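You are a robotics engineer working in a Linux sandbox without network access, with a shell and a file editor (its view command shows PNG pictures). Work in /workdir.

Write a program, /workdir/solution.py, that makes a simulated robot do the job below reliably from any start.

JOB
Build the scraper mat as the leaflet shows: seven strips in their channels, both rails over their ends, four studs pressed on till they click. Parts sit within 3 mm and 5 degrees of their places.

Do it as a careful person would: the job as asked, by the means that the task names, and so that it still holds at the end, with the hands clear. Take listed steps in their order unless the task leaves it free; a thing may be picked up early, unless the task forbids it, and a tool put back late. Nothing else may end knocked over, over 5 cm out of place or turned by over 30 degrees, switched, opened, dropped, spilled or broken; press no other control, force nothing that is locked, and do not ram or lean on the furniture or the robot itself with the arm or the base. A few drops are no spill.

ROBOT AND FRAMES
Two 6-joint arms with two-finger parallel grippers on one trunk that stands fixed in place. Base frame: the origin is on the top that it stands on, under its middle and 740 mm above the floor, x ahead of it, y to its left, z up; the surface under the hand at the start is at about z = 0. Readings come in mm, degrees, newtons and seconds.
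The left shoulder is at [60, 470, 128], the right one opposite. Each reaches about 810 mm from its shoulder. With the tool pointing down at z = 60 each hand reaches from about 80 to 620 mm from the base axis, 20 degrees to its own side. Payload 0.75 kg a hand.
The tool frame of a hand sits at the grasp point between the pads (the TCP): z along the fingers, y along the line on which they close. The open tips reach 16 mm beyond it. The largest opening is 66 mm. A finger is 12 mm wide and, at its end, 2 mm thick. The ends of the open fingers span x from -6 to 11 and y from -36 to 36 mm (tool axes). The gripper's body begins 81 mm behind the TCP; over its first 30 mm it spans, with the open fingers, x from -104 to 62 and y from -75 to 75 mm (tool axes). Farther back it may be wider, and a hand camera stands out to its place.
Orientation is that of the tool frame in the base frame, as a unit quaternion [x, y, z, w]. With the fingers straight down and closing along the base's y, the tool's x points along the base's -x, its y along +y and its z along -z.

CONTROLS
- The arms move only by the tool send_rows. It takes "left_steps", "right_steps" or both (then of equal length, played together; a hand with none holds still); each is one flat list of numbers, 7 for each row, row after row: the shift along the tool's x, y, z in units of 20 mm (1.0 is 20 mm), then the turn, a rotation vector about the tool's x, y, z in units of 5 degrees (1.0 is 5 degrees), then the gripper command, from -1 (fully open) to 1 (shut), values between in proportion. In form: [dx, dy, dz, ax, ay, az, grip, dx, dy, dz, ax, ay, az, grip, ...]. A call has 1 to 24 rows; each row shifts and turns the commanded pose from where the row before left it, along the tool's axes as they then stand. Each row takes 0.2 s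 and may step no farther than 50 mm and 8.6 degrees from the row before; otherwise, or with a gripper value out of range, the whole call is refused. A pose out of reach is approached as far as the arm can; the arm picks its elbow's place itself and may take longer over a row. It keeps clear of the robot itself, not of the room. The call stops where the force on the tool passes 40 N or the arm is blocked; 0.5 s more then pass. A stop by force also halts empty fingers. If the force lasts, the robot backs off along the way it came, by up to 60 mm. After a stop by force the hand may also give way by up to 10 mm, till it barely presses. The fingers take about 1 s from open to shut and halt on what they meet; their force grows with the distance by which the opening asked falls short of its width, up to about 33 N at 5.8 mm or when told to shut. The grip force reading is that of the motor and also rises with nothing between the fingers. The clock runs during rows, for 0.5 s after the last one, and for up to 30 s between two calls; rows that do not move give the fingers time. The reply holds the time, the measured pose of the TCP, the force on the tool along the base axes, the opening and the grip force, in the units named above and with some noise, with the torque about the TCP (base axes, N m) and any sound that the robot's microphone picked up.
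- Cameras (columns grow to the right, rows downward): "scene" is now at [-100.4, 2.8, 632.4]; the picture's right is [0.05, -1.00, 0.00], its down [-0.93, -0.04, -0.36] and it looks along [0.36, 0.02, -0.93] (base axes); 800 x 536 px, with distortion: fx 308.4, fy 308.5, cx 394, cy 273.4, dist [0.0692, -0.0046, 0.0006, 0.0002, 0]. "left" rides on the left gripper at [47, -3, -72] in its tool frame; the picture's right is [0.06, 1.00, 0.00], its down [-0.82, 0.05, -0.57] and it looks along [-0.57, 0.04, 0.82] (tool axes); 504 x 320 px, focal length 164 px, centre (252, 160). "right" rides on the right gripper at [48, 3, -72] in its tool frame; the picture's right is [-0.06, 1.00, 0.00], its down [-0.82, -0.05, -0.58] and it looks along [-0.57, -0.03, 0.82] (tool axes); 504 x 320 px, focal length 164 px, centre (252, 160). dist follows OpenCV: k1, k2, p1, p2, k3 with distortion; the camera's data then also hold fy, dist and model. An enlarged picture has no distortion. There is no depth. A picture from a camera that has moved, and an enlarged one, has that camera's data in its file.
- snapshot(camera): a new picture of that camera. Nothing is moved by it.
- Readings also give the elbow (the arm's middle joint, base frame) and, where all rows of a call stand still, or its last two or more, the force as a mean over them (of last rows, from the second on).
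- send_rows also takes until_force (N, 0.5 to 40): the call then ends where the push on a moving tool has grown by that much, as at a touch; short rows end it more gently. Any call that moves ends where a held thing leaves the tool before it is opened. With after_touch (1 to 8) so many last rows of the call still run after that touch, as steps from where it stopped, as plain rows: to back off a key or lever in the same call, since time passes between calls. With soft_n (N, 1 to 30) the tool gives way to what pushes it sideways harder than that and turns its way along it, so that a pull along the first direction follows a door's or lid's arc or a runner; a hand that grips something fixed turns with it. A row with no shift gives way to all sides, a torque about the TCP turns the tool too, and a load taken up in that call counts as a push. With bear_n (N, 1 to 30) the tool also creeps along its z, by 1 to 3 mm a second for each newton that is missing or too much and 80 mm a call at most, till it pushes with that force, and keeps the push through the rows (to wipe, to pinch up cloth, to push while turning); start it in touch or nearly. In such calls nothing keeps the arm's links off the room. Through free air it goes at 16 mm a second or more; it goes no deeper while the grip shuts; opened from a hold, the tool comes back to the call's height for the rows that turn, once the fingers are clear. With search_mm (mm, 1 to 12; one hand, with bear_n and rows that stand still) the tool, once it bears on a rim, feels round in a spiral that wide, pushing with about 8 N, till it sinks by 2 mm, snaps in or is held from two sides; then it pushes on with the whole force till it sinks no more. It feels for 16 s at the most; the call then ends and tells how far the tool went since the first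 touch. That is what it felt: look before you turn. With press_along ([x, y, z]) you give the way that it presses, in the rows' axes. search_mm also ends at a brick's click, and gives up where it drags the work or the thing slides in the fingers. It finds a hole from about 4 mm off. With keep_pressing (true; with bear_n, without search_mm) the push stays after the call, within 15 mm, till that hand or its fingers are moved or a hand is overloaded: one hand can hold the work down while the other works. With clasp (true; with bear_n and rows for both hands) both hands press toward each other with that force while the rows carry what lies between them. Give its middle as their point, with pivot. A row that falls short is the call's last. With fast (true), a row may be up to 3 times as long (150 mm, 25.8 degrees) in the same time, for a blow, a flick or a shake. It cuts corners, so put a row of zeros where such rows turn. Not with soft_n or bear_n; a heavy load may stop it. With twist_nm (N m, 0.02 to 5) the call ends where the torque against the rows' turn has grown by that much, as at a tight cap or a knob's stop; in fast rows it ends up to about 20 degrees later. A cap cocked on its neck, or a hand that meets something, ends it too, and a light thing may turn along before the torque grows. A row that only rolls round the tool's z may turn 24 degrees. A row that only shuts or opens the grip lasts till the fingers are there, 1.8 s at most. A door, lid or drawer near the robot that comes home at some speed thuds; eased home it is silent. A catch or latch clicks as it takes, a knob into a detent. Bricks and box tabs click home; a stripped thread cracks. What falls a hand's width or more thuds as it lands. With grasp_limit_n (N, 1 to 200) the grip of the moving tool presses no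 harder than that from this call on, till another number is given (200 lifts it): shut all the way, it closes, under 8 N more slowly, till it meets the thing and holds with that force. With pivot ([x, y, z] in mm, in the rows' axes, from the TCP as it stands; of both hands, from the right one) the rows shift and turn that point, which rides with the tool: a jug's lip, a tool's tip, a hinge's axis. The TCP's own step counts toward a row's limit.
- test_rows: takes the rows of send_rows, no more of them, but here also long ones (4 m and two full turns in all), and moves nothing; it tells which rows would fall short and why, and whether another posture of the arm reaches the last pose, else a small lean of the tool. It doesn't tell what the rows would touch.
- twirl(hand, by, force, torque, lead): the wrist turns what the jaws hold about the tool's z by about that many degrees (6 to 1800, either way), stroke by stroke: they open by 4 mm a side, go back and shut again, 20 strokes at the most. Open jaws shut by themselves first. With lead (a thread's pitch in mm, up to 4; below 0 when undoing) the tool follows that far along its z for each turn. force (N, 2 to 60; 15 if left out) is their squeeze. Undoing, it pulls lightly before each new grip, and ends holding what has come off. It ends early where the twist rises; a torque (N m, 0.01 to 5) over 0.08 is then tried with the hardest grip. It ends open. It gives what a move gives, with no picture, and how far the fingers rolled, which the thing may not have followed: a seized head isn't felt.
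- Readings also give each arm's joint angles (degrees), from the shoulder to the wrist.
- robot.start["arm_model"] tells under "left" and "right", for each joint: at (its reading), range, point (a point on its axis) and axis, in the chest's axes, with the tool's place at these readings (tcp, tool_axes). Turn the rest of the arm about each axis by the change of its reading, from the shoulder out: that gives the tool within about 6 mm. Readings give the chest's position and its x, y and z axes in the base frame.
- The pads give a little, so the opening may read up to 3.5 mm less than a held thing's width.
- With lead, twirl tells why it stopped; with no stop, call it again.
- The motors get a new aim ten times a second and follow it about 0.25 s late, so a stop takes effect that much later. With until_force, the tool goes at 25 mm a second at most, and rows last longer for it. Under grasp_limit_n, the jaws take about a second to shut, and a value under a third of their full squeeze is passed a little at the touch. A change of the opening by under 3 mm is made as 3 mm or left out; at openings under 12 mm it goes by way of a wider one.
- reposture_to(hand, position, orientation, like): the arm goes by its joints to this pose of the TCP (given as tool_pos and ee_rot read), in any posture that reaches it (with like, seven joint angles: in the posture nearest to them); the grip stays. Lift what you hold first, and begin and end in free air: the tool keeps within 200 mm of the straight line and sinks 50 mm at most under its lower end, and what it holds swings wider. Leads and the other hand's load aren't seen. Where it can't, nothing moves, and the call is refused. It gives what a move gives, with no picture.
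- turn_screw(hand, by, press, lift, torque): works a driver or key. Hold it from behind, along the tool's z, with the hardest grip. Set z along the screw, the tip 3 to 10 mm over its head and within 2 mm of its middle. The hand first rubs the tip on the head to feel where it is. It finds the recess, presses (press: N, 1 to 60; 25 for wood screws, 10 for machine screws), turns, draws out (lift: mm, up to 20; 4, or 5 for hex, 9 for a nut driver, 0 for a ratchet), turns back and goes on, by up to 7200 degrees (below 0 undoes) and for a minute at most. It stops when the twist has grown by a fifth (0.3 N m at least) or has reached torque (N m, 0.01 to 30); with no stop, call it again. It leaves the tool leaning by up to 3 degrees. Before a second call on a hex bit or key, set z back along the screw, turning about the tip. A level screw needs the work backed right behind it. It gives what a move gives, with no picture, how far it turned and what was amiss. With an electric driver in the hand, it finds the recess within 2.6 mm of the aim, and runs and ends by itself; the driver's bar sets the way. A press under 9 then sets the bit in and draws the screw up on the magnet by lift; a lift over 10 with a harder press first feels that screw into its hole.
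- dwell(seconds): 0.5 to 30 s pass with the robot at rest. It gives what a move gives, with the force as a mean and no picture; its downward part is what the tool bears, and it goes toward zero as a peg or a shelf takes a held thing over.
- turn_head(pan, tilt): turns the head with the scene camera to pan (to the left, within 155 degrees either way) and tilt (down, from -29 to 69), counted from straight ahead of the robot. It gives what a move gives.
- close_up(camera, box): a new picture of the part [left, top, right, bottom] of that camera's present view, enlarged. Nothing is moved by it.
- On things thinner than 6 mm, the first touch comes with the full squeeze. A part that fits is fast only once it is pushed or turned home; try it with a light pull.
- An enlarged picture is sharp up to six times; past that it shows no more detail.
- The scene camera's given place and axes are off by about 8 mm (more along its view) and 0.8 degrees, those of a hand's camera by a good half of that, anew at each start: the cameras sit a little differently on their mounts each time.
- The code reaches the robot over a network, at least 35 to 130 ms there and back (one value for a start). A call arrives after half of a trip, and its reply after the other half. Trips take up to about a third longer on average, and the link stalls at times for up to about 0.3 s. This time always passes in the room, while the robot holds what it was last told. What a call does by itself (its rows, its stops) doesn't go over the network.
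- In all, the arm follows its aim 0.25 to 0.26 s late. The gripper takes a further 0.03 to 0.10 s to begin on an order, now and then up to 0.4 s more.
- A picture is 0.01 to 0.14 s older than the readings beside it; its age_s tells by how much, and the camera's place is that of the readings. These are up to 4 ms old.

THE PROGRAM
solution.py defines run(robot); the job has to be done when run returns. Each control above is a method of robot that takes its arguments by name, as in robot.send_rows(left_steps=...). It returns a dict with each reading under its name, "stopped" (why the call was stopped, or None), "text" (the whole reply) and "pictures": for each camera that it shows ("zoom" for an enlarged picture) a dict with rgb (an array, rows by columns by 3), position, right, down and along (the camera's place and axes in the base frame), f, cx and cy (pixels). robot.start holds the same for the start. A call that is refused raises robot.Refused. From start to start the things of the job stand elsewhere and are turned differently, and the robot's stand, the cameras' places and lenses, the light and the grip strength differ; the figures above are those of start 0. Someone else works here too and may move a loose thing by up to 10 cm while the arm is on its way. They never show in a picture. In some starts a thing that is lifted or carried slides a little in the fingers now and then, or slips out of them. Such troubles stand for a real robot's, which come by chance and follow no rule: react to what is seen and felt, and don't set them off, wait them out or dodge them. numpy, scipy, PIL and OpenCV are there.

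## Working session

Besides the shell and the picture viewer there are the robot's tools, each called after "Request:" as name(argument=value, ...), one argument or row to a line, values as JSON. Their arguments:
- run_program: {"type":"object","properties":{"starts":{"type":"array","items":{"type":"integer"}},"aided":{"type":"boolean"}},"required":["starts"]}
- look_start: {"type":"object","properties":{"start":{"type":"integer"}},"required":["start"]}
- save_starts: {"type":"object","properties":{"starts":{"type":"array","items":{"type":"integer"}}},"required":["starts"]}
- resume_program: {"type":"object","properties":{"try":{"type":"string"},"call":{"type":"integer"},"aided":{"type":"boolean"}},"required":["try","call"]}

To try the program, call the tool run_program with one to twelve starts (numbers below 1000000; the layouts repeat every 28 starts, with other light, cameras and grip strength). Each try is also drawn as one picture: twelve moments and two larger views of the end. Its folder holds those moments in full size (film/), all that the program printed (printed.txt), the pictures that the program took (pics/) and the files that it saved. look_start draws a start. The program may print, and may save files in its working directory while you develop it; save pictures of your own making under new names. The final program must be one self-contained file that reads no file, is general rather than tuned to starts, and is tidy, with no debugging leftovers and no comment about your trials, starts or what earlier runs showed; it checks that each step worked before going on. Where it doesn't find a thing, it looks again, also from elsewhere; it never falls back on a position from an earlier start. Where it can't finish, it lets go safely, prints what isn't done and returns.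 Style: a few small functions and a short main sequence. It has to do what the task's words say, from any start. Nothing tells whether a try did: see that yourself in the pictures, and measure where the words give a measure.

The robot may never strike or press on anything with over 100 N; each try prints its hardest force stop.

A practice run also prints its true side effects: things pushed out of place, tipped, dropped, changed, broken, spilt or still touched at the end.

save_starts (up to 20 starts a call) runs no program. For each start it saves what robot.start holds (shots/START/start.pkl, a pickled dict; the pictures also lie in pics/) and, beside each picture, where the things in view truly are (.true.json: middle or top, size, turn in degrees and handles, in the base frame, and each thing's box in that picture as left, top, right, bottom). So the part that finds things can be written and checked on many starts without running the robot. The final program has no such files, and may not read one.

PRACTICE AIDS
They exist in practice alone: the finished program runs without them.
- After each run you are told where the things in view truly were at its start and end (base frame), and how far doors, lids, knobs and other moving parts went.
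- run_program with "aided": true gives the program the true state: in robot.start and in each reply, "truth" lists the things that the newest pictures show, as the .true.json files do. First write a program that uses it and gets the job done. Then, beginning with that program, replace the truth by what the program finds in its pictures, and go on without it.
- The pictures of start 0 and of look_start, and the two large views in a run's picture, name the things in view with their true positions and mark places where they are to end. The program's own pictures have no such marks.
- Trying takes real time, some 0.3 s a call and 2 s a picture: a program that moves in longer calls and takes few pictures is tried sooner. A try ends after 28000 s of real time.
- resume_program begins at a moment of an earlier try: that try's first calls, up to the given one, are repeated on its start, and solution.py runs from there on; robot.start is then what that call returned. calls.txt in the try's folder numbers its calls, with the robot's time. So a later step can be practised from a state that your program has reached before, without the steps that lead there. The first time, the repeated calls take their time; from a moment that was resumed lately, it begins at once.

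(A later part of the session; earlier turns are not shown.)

View /tmp/m.png

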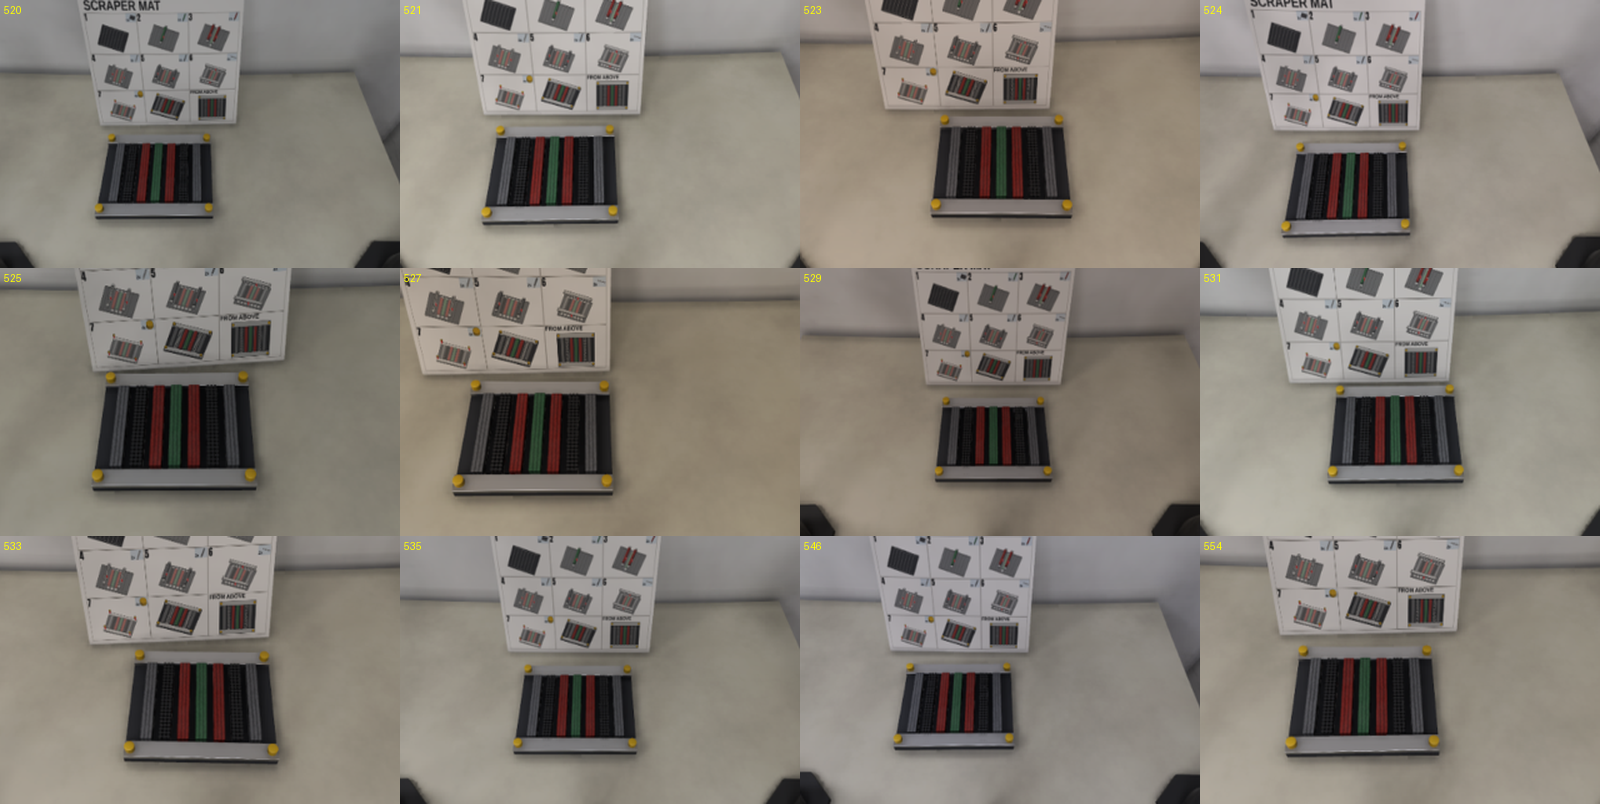

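Request:
run_program(
  starts=[560,562,564,565,566,567,568,569,570,571,572,573],
)

```text
start 560: the program ran to its end; ended at 762 s after 613 calls; force stops 0; side effects: none; picture: runs/034_start560/film.png
truly, at the start (base frame, mm): grey felt strip middle [260.0, -206.0, 11.0], turned -95.0 degrees; black brush strip middle [333.0, 242.0, 11.0], turned -92.0 degrees; red felt strip middle [254.0, 373.0, 11.0], turned -91.0 degrees; green felt strip middle [249.0, -296.0, 11.0], turned -86.0 degrees; red felt strip middle [189.0, -147.0, 11.0], turned 95.0 degrees; black brush strip middle [290.0, 415.0, 11.0], turned -90.0 degrees; grey felt strip middle [393.0, 316.0, 11.0], turned 95.0 degrees; locking rail middle [402.0, 476.0, 4.0], turned 1.0 degrees; locking rail middle [318.0, -382.0, 4.0], turned 179.0 degrees; yellow press stud middle [447.0, -157.0, 6.0], turned -105.0 degrees; yellow press stud middle [511.0, -267.0, 6.0], turned -166.0 degrees; yellow press stud middle [-4.0, -198.0, 6.0], turned 75.0 degrees; yellow press stud middle [453.0, -252.0, 6.0], turned -100.0 degrees; rubber mat bed middle [295.0, 50.0, 14.0], turned -90.0 degrees; leaflet middle [579.0, 50.0, 133.0], turned -90.0 degrees
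truly, at the end (base frame, mm): grey felt strip middle [294.0, -55.0, 16.0], turned -90.0 degrees; black brush strip middle [294.0, -19.0, 16.0], turned -90.0 degrees; red felt strip middle [294.0, 89.0, 16.0], turned -90.0 degrees; green felt strip middle [294.0, 53.0, 16.0], turned 90.0 degrees; red felt strip middle [293.0, 17.0, 16.0], turned 90.0 degrees; black brush strip middle [293.0, 125.0, 16.0], turned -90.0 degrees; grey felt strip middle [293.0, 161.0, 16.0], turned 90.0 degrees; locking rail middle [402.0, 53.0, 16.0], turned -90.0 degrees; locking rail middle [186.0, 52.0, 16.0], turned -90.0 degrees; yellow press stud middle [186.0, -85.0, 26.0], turned -106.0 degrees; yellow press stud middle [185.0, 191.0, 26.0], turned -51.0 degrees; yellow press stud middle [401.0, 191.0, 26.0], turned 133.0 degrees; yellow press stud middle [402.0, -85.0, 26.0], turned -43.0 degrees
The mat is built.

start 562: the program ran to its end; ended at 769 s after 645 calls; force stops 0; side effects: none; picture: runs/034_start562/film.png
truly, at the start (base frame, mm): grey felt strip middle [311.0, -154.0, 11.0], turned -96.0 degrees; black brush strip middle [337.0, 301.0, 11.0], turned -92.0 degrees; red felt strip middle [443.0, 417.0, 11.0], turned -91.0 degrees; green felt strip middle [343.0, -212.0, 11.0], turned -88.0 degrees; red felt strip middle [323.0, -83.0, 11.0], turned -89.0 degrees; black brush strip middle [320.0, 505.0, 11.0], turned -89.0 degrees; grey felt strip middle [259.0, 353.0, 11.0], turned -91.0 degrees; locking rail middle [364.0, 601.0, 4.0], turned -14.0 degrees; locking rail middle [379.0, -330.0, 4.0], turned 178.0 degrees; yellow press stud middle [358.0, -269.0, 6.0], turned -121.0 degrees; yellow press stud middle [537.0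, -198.0, 6.0], turned 10.0 degrees; yellow press stud middle [461.0, -160.0, 6.0], turned 55.0 degrees; yellow press stud middle [164.0, -159.0, 6.0], turned 114.0 degrees; rubber mat bed middle [345.0, 100.0, 14.0], turned -90.0 degrees; leaflet middle [595.0, 123.0, 133.0], turned -91.0 degrees
truly, at the end (base frame, mm): grey felt strip middle [345.0, -7.0, 16.0], turned -90.0 degrees; black brush strip middle [345.0, 29.0, 16.0], turned -90.0 degrees; red felt strip middle [345.0, 137.0, 16.0], turned -90.0 degrees; green felt strip middle [346.0, 102.0, 16.0], turned 90.0 degrees; red felt strip middle [345.0, 66.0, 16.0], turned 90.0 degrees; black brush strip middle [345.0, 174.0, 16.0], turned -90.0 degrees; grey felt strip middle [345.0, 209.0, 16.0], turned -90.0 degrees; locking rail middle [453.0, 101.0, 16.0], turned -90.0 degrees; locking rail middle [237.0, 101.0, 16.0], turned -90.0 degrees; yellow press stud middle [238.0, 240.0, 26.0], turned -159.0 degrees; yellow press stud middle [453.0, -37.0, 26.0], turned 44.0 degrees; yellow press stud middle [237.0, -36.0, 26.0], turned 122.0 degrees; yellow press stud middle [454.0, 239.0, 26.0], turned 177.0 degrees
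rail: stopped in row 7 (right hand): the held thing left the tool; the commanded pose is now the measured one
The mat is built.

start 564: the program ran to its end; ended at 718 s after 597 calls; force stops 0; side effects: none; picture: runs/034_start564/film.png
truly, at the start (base frame, mm): grey felt strip middle [365.0, -111.0, 11.0], turned -85.0 degrees; black brush strip middle [315.0, 291.0, 11.0], turned -88.0 degrees; red felt strip middle [340.0, 410.0, 11.0], turned -90.0 degrees; green felt strip middle [339.0, -220.0, 11.0], turned -84.0 degrees; red felt strip middle [122.0, -172.0, 11.0], turned 38.0 degrees; black brush strip middle [349.0, 472.0, 11.0], turned -88.0 degrees; grey felt strip middle [334.0, 355.0, 11.0], turned -96.0 degrees; locking rail middle [374.0, 595.0, 4.0], turned -31.0 degrees; locking rail middle [416.0, -297.0, 4.0], turned 2.0 degrees; yellow press stud middle [127.0, 50.0, 6.0], turned -147.0 degrees; yellow press stud middle [605.0, -134.0, 6.0], turned -41.0 degrees; yellow press stud middle [485.0, -181.0, 6.0], turned -4.0 degrees; yellow press stud middle [307.0, -428.0, 6.0], turned 159.0 degrees; rubber mat bed middle [345.0, 100.0, 14.0], turned -90.0 degrees; leaflet middle [608.0, 215.0, 133.0], turned -85.0 degrees
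truly, at the end (base frame, mm): grey felt strip middle [344.0, -5.0, 16.0], turned -90.0 degrees; black brush strip middle [344.0, 31.0, 16.0], turned -90.0 degrees; red felt strip middle [344.0, 138.0, 16.0], turned -90.0 degrees; green felt strip middle [345.0, 103.0, 16.0], turned 90.0 degrees; red felt strip middle [344.0, 67.0, 16.0], turned 90.0 degrees; black brush strip middle [344.0, 175.0, 16.0], turned -90.0 degrees; grey felt strip middle [344.0, 211.0, 16.0], turned -90.0 degrees; locking rail middle [453.0, 102.0, 16.0], turned -90.0 degrees; locking rail middle [237.0, 102.0, 16.0], turned 90.0 degrees; yellow press stud middle [452.0, 241.0, 26.0], turned -176.0 degrees; yellow press stud middle [237.0, -36.0, 26.0], turned -5.0 degrees; yellow press stud middle [236.0, 240.0, 26.0], turned -46.0 degrees; yellow press stud middle [453.0, -35.0, 26.0], turned -142.0 degrees; leaflet middle [608.0, 215.0, 133.0], turned -85.0 degrees
The mat is built.

start 565: the program ran to its end; ended at 899 s after 774 calls; force stops 1, the hardest at 40 N; side effects: none; picture: runs/034_start565/film.png
truly, at the start (base frame, mm): grey felt strip middle [167.0, -145.0, 11.0], turned 92.0 degrees; black brush strip middle [349.0, 299.0, 11.0], turned -89.0 degrees; red felt strip middle [358.0, 451.0, 11.0], turned -94.0 degrees; green felt strip middle [449.0, -178.0, 11.0], turned -111.0 degrees; red felt strip middle [186.0, -89.0, 11.0], turned 93.0 degrees; black brush strip middle [330.0, 534.0, 11.0], turned -79.0 degrees; grey felt strip middle [408.0, 358.0, 11.0], turned -86.0 degrees; locking rail middle [437.0, 655.0, 4.0], turned 0.0 degrees; locking rail middle [363.0, -335.0, 4.0], turned 1.0 degrees; yellow press stud middle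 [329.0, -271.0, 6.0], turned -33.0 degrees; yellow press stud middle [184.0, 27.0, 6.0], turned -146.0 degrees; yellow press stud middle [269.0, -284.0, 6.0], turned 15.0 degrees; yellow press stud middle [500.0, -262.0, 6.0], turned -105.0 degrees; rubber mat bed middle [345.0, 100.0, 14.0], turned -90.0 degrees; leaflet middle [605.0, 103.0, 133.0], turned -91.0 degrees
truly, at the end (base frame, mm): grey felt strip middle [344.0, -6.0, 16.0], turned 90.0 degrees; black brush strip middle [344.0, 31.0, 16.0], turned -90.0 degrees; red felt strip middle [344.0, 139.0, 16.0], turned -90.0 degrees; green felt strip middle [345.0, 103.0, 16.0], turned 90.0 degrees; red felt strip middle [344.0, 67.0, 16.0], turned 90.0 degrees; black brush strip middle [344.0, 175.0, 16.0], turned -90.0 degrees; grey felt strip middle [344.0, 211.0, 16.0], turned -90.0 degrees; locking rail middle [452.0, 102.0, 16.0], turned -90.0 degrees; locking rail middle [236.0, 102.0, 16.0], turned 90.0 degrees; yellow press stud middle [236.0, -35.0, 26.0], turned -4.0 degrees; yellow press stud middle [452.0, 241.0, 26.0], turned -140.0 degrees; yellow press stud middle [236.0, 241.0, 26.0], turned 98.0 degrees; yellow press stud middle [452.0, -35.0, 26.0], turned 18.0 degrees
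red: stopped in row 5 (left hand): the held thing left the tool; the commanded pose is now the measured one
stud: stopped in row 3 (right hand): the force on the tool passed its limit at 40 N (the readings are from after the stop); the commanded pose is now the measured one
The mat is built.

start 566: the program ran to its end; ended at 841 s after 672 calls; force stops 0; side effects: none; picture: runs/034_start566/film.png
truly, at the start (base frame, mm): grey felt strip middle [505.0, -273.0, 11.0], turned -81.0 degrees; black brush strip middle [288.0, 296.0, 11.0], turned -87.0 degrees; red felt strip middle [459.0, 409.0, 11.0], turned -93.0 degrees; green felt strip middle [241.0, -187.0, 11.0], turned -69.0 degrees; red felt strip middle [354.0, -86.0, 11.0], turned -88.0 degrees; black brush strip middle [315.0, 485.0, 11.0], turned -86.0 degrees; grey felt strip middle [397.0, 352.0, 11.0], turned -93.0 degrees; locking rail middle [437.0, 604.0, 4.0], turned -25.0 degrees; locking rail middle [518.0, -376.0, 4.0], turned 179.0 degrees; yellow press stud middle [277.0, -320.0, 6.0], turned -61.0 degrees; yellow press stud middle [96.0, -151.0, 6.0], turned 59.0 degrees; yellow press stud middle [410.0, -197.0, 6.0], turned 26.0 degrees; yellow press stud middle [154.0, -279.0, 6.0], turned 95.0 degrees; rubber mat bed middle [345.0, 100.0, 14.0], turned -90.0 degrees; leaflet middle [602.0, 74.0, 133.0], turned -88.0 degrees
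truly, at the end (base frame, mm): grey felt strip middle [344.0, -6.0, 16.0], turned -90.0 degrees; black brush strip middle [344.0, 30.0, 16.0], turned -90.0 degrees; red felt strip middle [344.0, 138.0, 16.0], turned -90.0 degrees; green felt strip middle [345.0, 102.0, 16.0], turned 90.0 degrees; red felt strip middle [344.0, 66.0, 16.0], turned 90.0 degrees; black brush strip middle [344.0, 174.0, 16.0], turned -90.0 degrees; grey felt strip middle [344.0, 210.0, 16.0], turned -90.0 degrees; locking rail middle [453.0, 103.0, 16.0], turned -90.0 degrees; locking rail middle [236.0, 101.0, 16.0], turned -90.0 degrees; yellow press stud middle [237.0, -36.0, 26.0], turned -31.0 degrees; yellow press stud middle [452.0, 240.0, 26.0], turned 120.0 degrees; yellow press stud middle [453.0, -36.0, 26.0], turned 57.0 degrees; yellow press stud middle [236.0, 240.0, 26.0], turned 45.0 degrees
The mat is built.

start 567: the program ran to its end; ended at 721 s after 571 calls; force stops 0; side effects: none; picture: runs/034_start567/film.png
truly, at the start (base frame, mm): grey felt strip middle [322.0, -149.0, 11.0], turned -93.0 degrees; black brush strip middle [301.0, 285.0, 11.0], turned -87.0 degrees; red felt strip middle [357.0, 415.0, 11.0], turned -89.0 degrees; green felt strip middle [486.0, -200.0, 11.0], turned 179.0 degrees; red felt strip middle [340.0, -100.0, 11.0], turned -90.0 degrees; black brush strip middle [383.0, 474.0, 11.0], turned -97.0 degrees; grey felt strip middle [457.0, 360.0, 11.0], turned -84.0 degrees; locking rail middle [299.0, 585.0, 4.0], turned -14.0 degrees; locking rail middle [432.0, -437.0, 4.0], turned -28.0 degrees; yellow press stud middle [246.0, -210.0, 6.0], turned -14.0 degrees; yellow press stud middle [152.0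, -11.0, 6.0], turned 83.0 degrees; yellow press stud middle [166.0, -212.0, 6.0], turned -6.0 degrees; yellow press stud middle [320.0, -215.0, 6.0], turned 13.0 degrees; rubber mat bed middle [345.0, 100.0, 14.0], turned -90.0 degrees; leaflet middle [622.0, 87.0, 133.0], turned -89.0 degrees
truly, at the end (base frame, mm): grey felt strip middle [344.0, -7.0, 16.0], turned -90.0 degrees; black brush strip middle [344.0, 30.0, 16.0], turned -90.0 degrees; red felt strip middle [344.0, 138.0, 16.0], turned -90.0 degrees; green felt strip middle [344.0, 102.0, 16.0], turned -90.0 degrees; red felt strip middle [345.0, 66.0, 16.0], turned 90.0 degrees; black brush strip middle [344.0, 173.0, 16.0], turned -90.0 degrees; grey felt strip middle [344.0, 210.0, 16.0], turned -90.0 degrees; locking rail middle [452.0, 102.0, 16.0], turned -90.0 degrees; locking rail middle [236.0, 102.0, 16.0], turned 90.0 degrees; yellow press stud middle [236.0, 239.0, 26.0], turned -76.0 degrees; yellow press stud middle [452.0, 240.0, 26.0], turned 88.0 degrees; yellow press stud middle [453.0, -36.0, 26.0], turned -7.0 degrees; yellow press stud middle [237.0, -37.0, 26.0], turned 44.0 degrees
The mat is built.

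start 568: the program ran to its end; ended at 750 s after 617 calls; force stops 0; side effects: none; picture: runs/034_start568/film.png
truly, at the start (base frame, mm): grey felt strip middle [377.0, -186.0, 11.0], turned -71.0 degrees; black brush strip middle [319.0, 308.0, 11.0], turned -88.0 degrees; red felt strip middle [358.0, 419.0, 11.0], turned -90.0 degrees; green felt strip middle [68.0, -202.0, 11.0], turned -175.0 degrees; red felt strip middle [365.0, -92.0, 11.0], turned -97.0 degrees; black brush strip middle [303.0, 491.0, 11.0], turned -73.0 degrees; grey felt strip middle [353.0, 374.0, 11.0], turned -87.0 degrees; locking rail middle [501.0, 591.0, 4.0], turned -1.0 degrees; locking rail middle [360.0, -325.0, 4.0], turned 0.0 degrees; yellow press stud middle [211.0, -140.0, 6.0], turned -79.0 degrees; yellow press stud middle [330.0, -278.0, 6.0], turned -3.0 degrees; yellow press stud middle [529.0, -280.0, 6.0], turned -117.0 degrees; yellow press stud middle [419.0, -430.0, 6.0], turned 50.0 degrees
truly, at the end (base frame, mm): grey felt strip middle [344.0, -5.0, 16.0], turned -90.0 degrees; black brush strip middle [344.0, 31.0, 16.0], turned -90.0 degrees; red felt strip middle [344.0, 139.0, 16.0], turned -90.0 degrees; green felt strip middle [345.0, 103.0, 16.0], turned -90.0 degrees; red felt strip middle [345.0, 67.0, 16.0], turned 90.0 degrees; black brush strip middle [344.0, 175.0, 16.0], turned -90.0 degrees; grey felt strip middle [344.0, 211.0, 16.0], turned -90.0 degrees; locking rail middle [453.0, 103.0, 16.0], turned -90.0 degrees; locking rail middle [237.0, 103.0, 16.0], turned 90.0 degrees; yellow press stud middle [453.0, 241.0, 26.0], turned 10.0 degrees; yellow press stud middle [453.0, -35.0, 26.0], turned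 26.0 degrees; yellow press stud middle [237.0, 241.0, 26.0], turned -43.0 degrees; yellow press stud middle [237.0, -35.0, 26.0], turned 94.0 degrees
The mat is built.

start 569: the program ran to its end; ended at 997 s after 810 calls; force stops 0; side effects: none; picture: runs/034_start569/film.png
truly, at the start (base frame, mm): grey felt strip middle [317.0, -251.0, 11.0], turned -87.0 degrees; black brush strip middle [355.0, 180.0, 11.0], turned -88.0 degrees; red felt strip middle [379.0, 309.0, 11.0], turned -87.0 degrees; green felt strip middle [168.0, -318.0, 11.0], turned -90.0 degrees; red felt strip middle [331.0, -184.0, 11.0], turned -91.0 degrees; black brush strip middle [359.0, 376.0, 11.0], turned -84.0 degrees; grey felt strip middle [335.0, 244.0, 11.0], turned -88.0 degrees; locking rail middle [332.0, 491.0, 4.0], turned 23.0 degrees; locking rail middle [470.0, -427.0, 4.0], turned -39.0 degrees; yellow press stud middle [40.0, -89.0, 6.0], turned -104.0 degrees; yellow press stud middle [613.0, -207.0, 6.0], turned 170.0 degrees; yellow press stud middle [604.0, -262.0, 6.0], turned 102.0 degrees; yellow press stud middle [135.0, -270.0, 6.0], turned -160.0 degrees
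truly, at the end (base frame, mm): grey felt strip middle [344.0, -109.0, 16.0], turned -90.0 degrees; black brush strip middle [345.0, -72.0, 16.0], turned 90.0 degrees; red felt strip middle [345.0, 35.0, 16.0], turned -90.0 degrees; green felt strip middle [346.0, -1.0, 16.0], turned 90.0 degrees; red felt strip middle [345.0, -36.0, 16.0], turned -90.0 degrees; black brush strip middle [345.0, 71.0, 16.0], turned -90.0 degrees; grey felt strip middle [345.0, 108.0, 16.0], turned -90.0 degrees; locking rail middle [453.0, -1.0, 16.0], turned 90.0 degrees; locking rail middle [237.0, 0.0, 16.0], turned 90.0 degrees; yellow press stud middle [453.0, -139.0, 26.0], turned 106.0 degrees; yellow press stud middle [237.0, -138.0, 26.0], turned -9.0 degrees; yellow press stud middle [237.0, 138.0, 26.0], turned 131.0 degrees; yellow press stud middle [453.0, 137.0, 26.0], turned -127.0 degrees
rail: it doesn't go over the pins
rail: stopped in row 5 (right hand): the held thing left the tool; the commanded pose is now the measured one
The mat is built.

start 570: the program ran to its end; ended at 714 s after 590 calls; force stops 0; side effects: none; picture: runs/034_start570/film.png
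truly, at the start (base frame, mm): grey felt strip middle [354.0, -148.0, 11.0], turned -88.0 degrees; black brush strip middle [348.0, 306.0, 11.0], turned -88.0 degrees; red felt strip middle [327.0, 419.0, 11.0], turned -99.0 degrees; green felt strip middle [315.0, -214.0, 11.0], turned -92.0 degrees; red felt strip middle [501.0, -95.0, 11.0], turned 0.0 degrees; black brush strip middle [326.0, 504.0, 11.0], turned 88.0 degrees; grey felt strip middle [317.0, 358.0, 11.0], turned -90.0 degrees; locking rail middle [296.0, 625.0, 4.0], turned -151.0 degrees; locking rail middle [379.0, -319.0, 4.0], turned 1.0 degrees; yellow press stud middle [577.0, -149.0, 6.0], turned 173.0 degrees; yellow press stud middle [96.0, 6.0, 6.0], turned 15.0 degrees; yellow press stud middle [169.0, -61.0, 6.0], turned -76.0 degrees; yellow press stud middle [386.0, -265.0, 6.0], turned -140.0 degrees; rubber mat bed middle [345.0, 100.0, 14.0], turned -90.0 degrees; leaflet middle [629.0, 100.0, 133.0], turned -90.0 degrees
truly, at the end (base frame, mm): grey felt strip middle [346.0, -7.0, 16.0], turned -90.0 degrees; black brush strip middle [345.0, 30.0, 16.0], turned -90.0 degrees; red felt strip middle [345.0, 137.0, 16.0], turned -90.0 degrees; green felt strip middle [346.0, 101.0, 16.0], turned 90.0 degrees; red felt strip middle [345.0, 65.0, 16.0], turned 90.0 degrees; black brush strip middle [345.0, 173.0, 16.0], turned 90.0 degrees; grey felt strip middle [345.0, 210.0, 16.0], turned -90.0 degrees; locking rail middle [453.0, 101.0, 16.0], turned 90.0 degrees; locking rail middle [237.0, 101.0, 16.0], turned 90.0 degrees; yellow press stud middle [238.0, -37.0, 26.0], turned 49.0 degrees; yellow press stud middle [238.0, 239.0, 26.0], turned -46.0 degrees; yellow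 press stud middle [454.0, 239.0, 26.0], turned -46.0 degrees; yellow press stud middle [454.0, -37.0, 26.0], turned -112.0 degrees
The mat is built.

start 571: the program ran to its end; ended at 1086 s after 799 calls; force stops 0; side effects: none; picture: runs/034_start571/film.png
truly, at the start (base frame, mm): grey felt strip middle [329.0, -140.0, 11.0], turned -89.0 degrees; black brush strip middle [354.0, 284.0, 11.0], turned -90.0 degrees; red felt strip middle [286.0, 390.0, 11.0], turned -87.0 degrees; green felt strip middle [370.0, -204.0, 11.0], turned -88.0 degrees; red felt strip middle [340.0, -100.0, 11.0], turned -90.0 degrees; black brush strip middle [424.0, 455.0, 11.0], turned -88.0 degrees; grey felt strip middle [395.0, 341.0, 11.0], turned 92.0 degrees; locking rail middle [325.0, 562.0, 4.0], turned 160.0 degrees; locking rail middle [481.0, -368.0, 4.0], turned 173.0 degrees; yellow press stud middle [284.0, -259.0, 6.0], turned -142.0 degrees; yellow press stud middle [131.0, -162.0, 6.0], turned -101.0 degrees; yellow press stud middle [556.0, -185.0, 6.0], turned 148.0 degrees; yellow press stud middle [504.0, 12.0, 6.0], turned -173.0 degrees; rubber mat bed middle [345.0, 100.0, 14.0], turned -90.0 degrees; leaflet middle [629.0, 100.0, 133.0], turned -90.0 degrees
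truly, at the end (base frame, mm): grey felt strip middle [345.0, -6.0, 16.0], turned -90.0 degrees; black brush strip middle [345.0, 30.0, 16.0], turned -90.0 degrees; red felt strip middle [345.0, 138.0, 16.0], turned -90.0 degrees; green felt strip middle [346.0, 102.0, 16.0], turned 90.0 degrees; red felt strip middle [345.0, 66.0, 16.0], turned 90.0 degrees; black brush strip middle [345.0, 174.0, 16.0], turned -90.0 degrees; grey felt strip middle [345.0, 210.0, 16.0], turned 90.0 degrees; locking rail middle [454.0, 102.0, 16.0], turned 90.0 degrees; locking rail middle [237.0, 102.0, 16.0], turned -90.0 degrees; yellow press stud middle [237.0, 240.0, 26.0], turned -49.0 degrees; yellow press stud middle [453.0, 240.0, 26.0], turned -37.0 degrees; yellow press stud middle [454.0, -36.0, 26.0], turned 17.0 degrees; yellow press stud middle [238.0, -36.0, 26.0], turned 160.0 degrees
The mat is built.

start 572: the program ran to its end; ended at 812 s after 666 calls; force stops 1, the hardest at 40 N; side effects: none; picture: runs/034_start572/film.png
truly, at the start (base frame, mm): grey felt strip middle [322.0, -165.0, 11.0], turned -92.0 degrees; black brush strip middle [336.0, 291.0, 11.0], turned -90.0 degrees; red felt strip middle [316.0, 406.0, 11.0], turned 92.0 degrees; green felt strip middle [340.0, -210.0, 11.0], turned -90.0 degrees; red felt strip middle [336.0, -100.0, 11.0], turned -96.0 degrees; black brush strip middle [432.0, 463.0, 11.0], turned -84.0 degrees; grey felt strip middle [359.0, 341.0, 11.0], turned -90.0 degrees; locking rail middle [378.0, 550.0, 4.0], turned -6.0 degrees; locking rail middle [179.0, -274.0, 4.0], turned -173.0 degrees; yellow press stud middle [301.0, -355.0, 6.0], turned -105.0 degrees; yellow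 press stud middle [380.0, -294.0, 6.0], turned 69.0 degrees; yellow press stud middle [318.0, -419.0, 6.0], turned -74.0 degrees; yellow press stud middle [228.0, -428.0, 6.0], turned -104.0 degrees; rubber mat bed middle [345.0, 100.0, 14.0], turned -90.0 degrees; leaflet middle [618.0, 114.0, 133.0], turned -91.0 degrees
truly, at the end (base frame, mm): grey felt strip middle [344.0, -7.0, 16.0], turned -90.0 degrees; black brush strip middle [344.0, 29.0, 16.0], turned -90.0 degrees; red felt strip middle [344.0, 137.0, 16.0], turned 90.0 degrees; green felt strip middle [345.0, 101.0, 16.0], turned 90.0 degrees; red felt strip middle [344.0, 65.0, 16.0], turned 90.0 degrees; black brush strip middle [344.0, 173.0, 16.0], turned -90.0 degrees; grey felt strip middle [344.0, 209.0, 16.0], turned -90.0 degrees; locking rail middle [453.0, 101.0, 16.0], turned -90.0 degrees; locking rail middle [237.0, 101.0, 16.0], turned -90.0 degrees; yellow press stud middle [452.0, -37.0, 26.0], turned -83.0 degrees; yellow press stud middle [237.0, 239.0, 26.0], turned 40.0 degrees; yellow press stud middle [453.0, 239.0, 26.0], turned -80.0 degrees; yellow press stud middle [236.0, -37.0, 26.0], turned -110.0 degrees
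red: it is no longer there
stud: stopped in row 3 (right hand): the force on the tool passed its limit at 40 N (the readings are from after the stop); the commanded pose is now the measured one
The mat is built.

start 573: the program ran to its end; ended at 733 s after 604 calls; force stops 0; side effects: none; picture: runs/034_start573/film.png
truly, at the start (base frame, mm): grey felt strip middle [389.0, -157.0, 11.0], turned -86.0 degrees; black brush strip middle [370.0, 298.0, 11.0], turned -80.0 degrees; red felt strip middle [339.0, 416.0, 11.0], turned -91.0 degrees; green felt strip middle [273.0, -243.0, 11.0], turned -93.0 degrees; red felt strip middle [247.0, -88.0, 11.0], turned -91.0 degrees; black brush strip middle [432.0, 488.0, 11.0], turned -85.0 degrees; grey felt strip middle [359.0, 364.0, 11.0], turned -90.0 degrees; locking rail middle [421.0, 604.0, 4.0], turned -156.0 degrees; locking rail middle [583.0, -303.0, 4.0], turned -86.0 degrees; yellow press stud middle [429.0, -304.0, 6.0], turned -70.0 degrees; yellow press stud middle [95.0, 74.0, 6.0], turned -78.0 degrees; yellow press stud middle [194.0, -187.0, 6.0], turned 123.0 degrees; yellow press stud middle [523.0, -388.0, 6.0], turned -84.0 degrees
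truly, at the end (base frame, mm): grey felt strip middle [345.0, -6.0, 16.0], turned -90.0 degrees; black brush strip middle [345.0, 30.0, 16.0], turned -90.0 degrees; red felt strip middle [345.0, 138.0, 16.0], turned -90.0 degrees; green felt strip middle [346.0, 102.0, 16.0], turned 90.0 degrees; red felt strip middle [345.0, 66.0, 16.0], turned -90.0 degrees; black brush strip middle [344.0, 174.0, 16.0], turned -90.0 degrees; grey felt strip middle [344.0, 210.0, 16.0], turned -90.0 degrees; locking rail middle [453.0, 101.0, 16.0], turned 90.0 degrees; locking rail middle [237.0, 102.0, 16.0], turned -90.0 degrees; yellow press stud middle [453.0, -36.0, 26.0], turned -37.0 degrees; yellow press stud middle [453.0, 240.0, 26.0], turned -19.0 degrees; yellow press stud middle [237.0, 240.0, 26.0], turned 142.0 degrees; yellow press stud middle [237.0, -36.0, 26.0], turned -13.0 degrees
red: it is no longer there
rail: stopped in row 15 (left hand): the held thing left the tool; the commanded pose is now the measured one
The mat is built.
```

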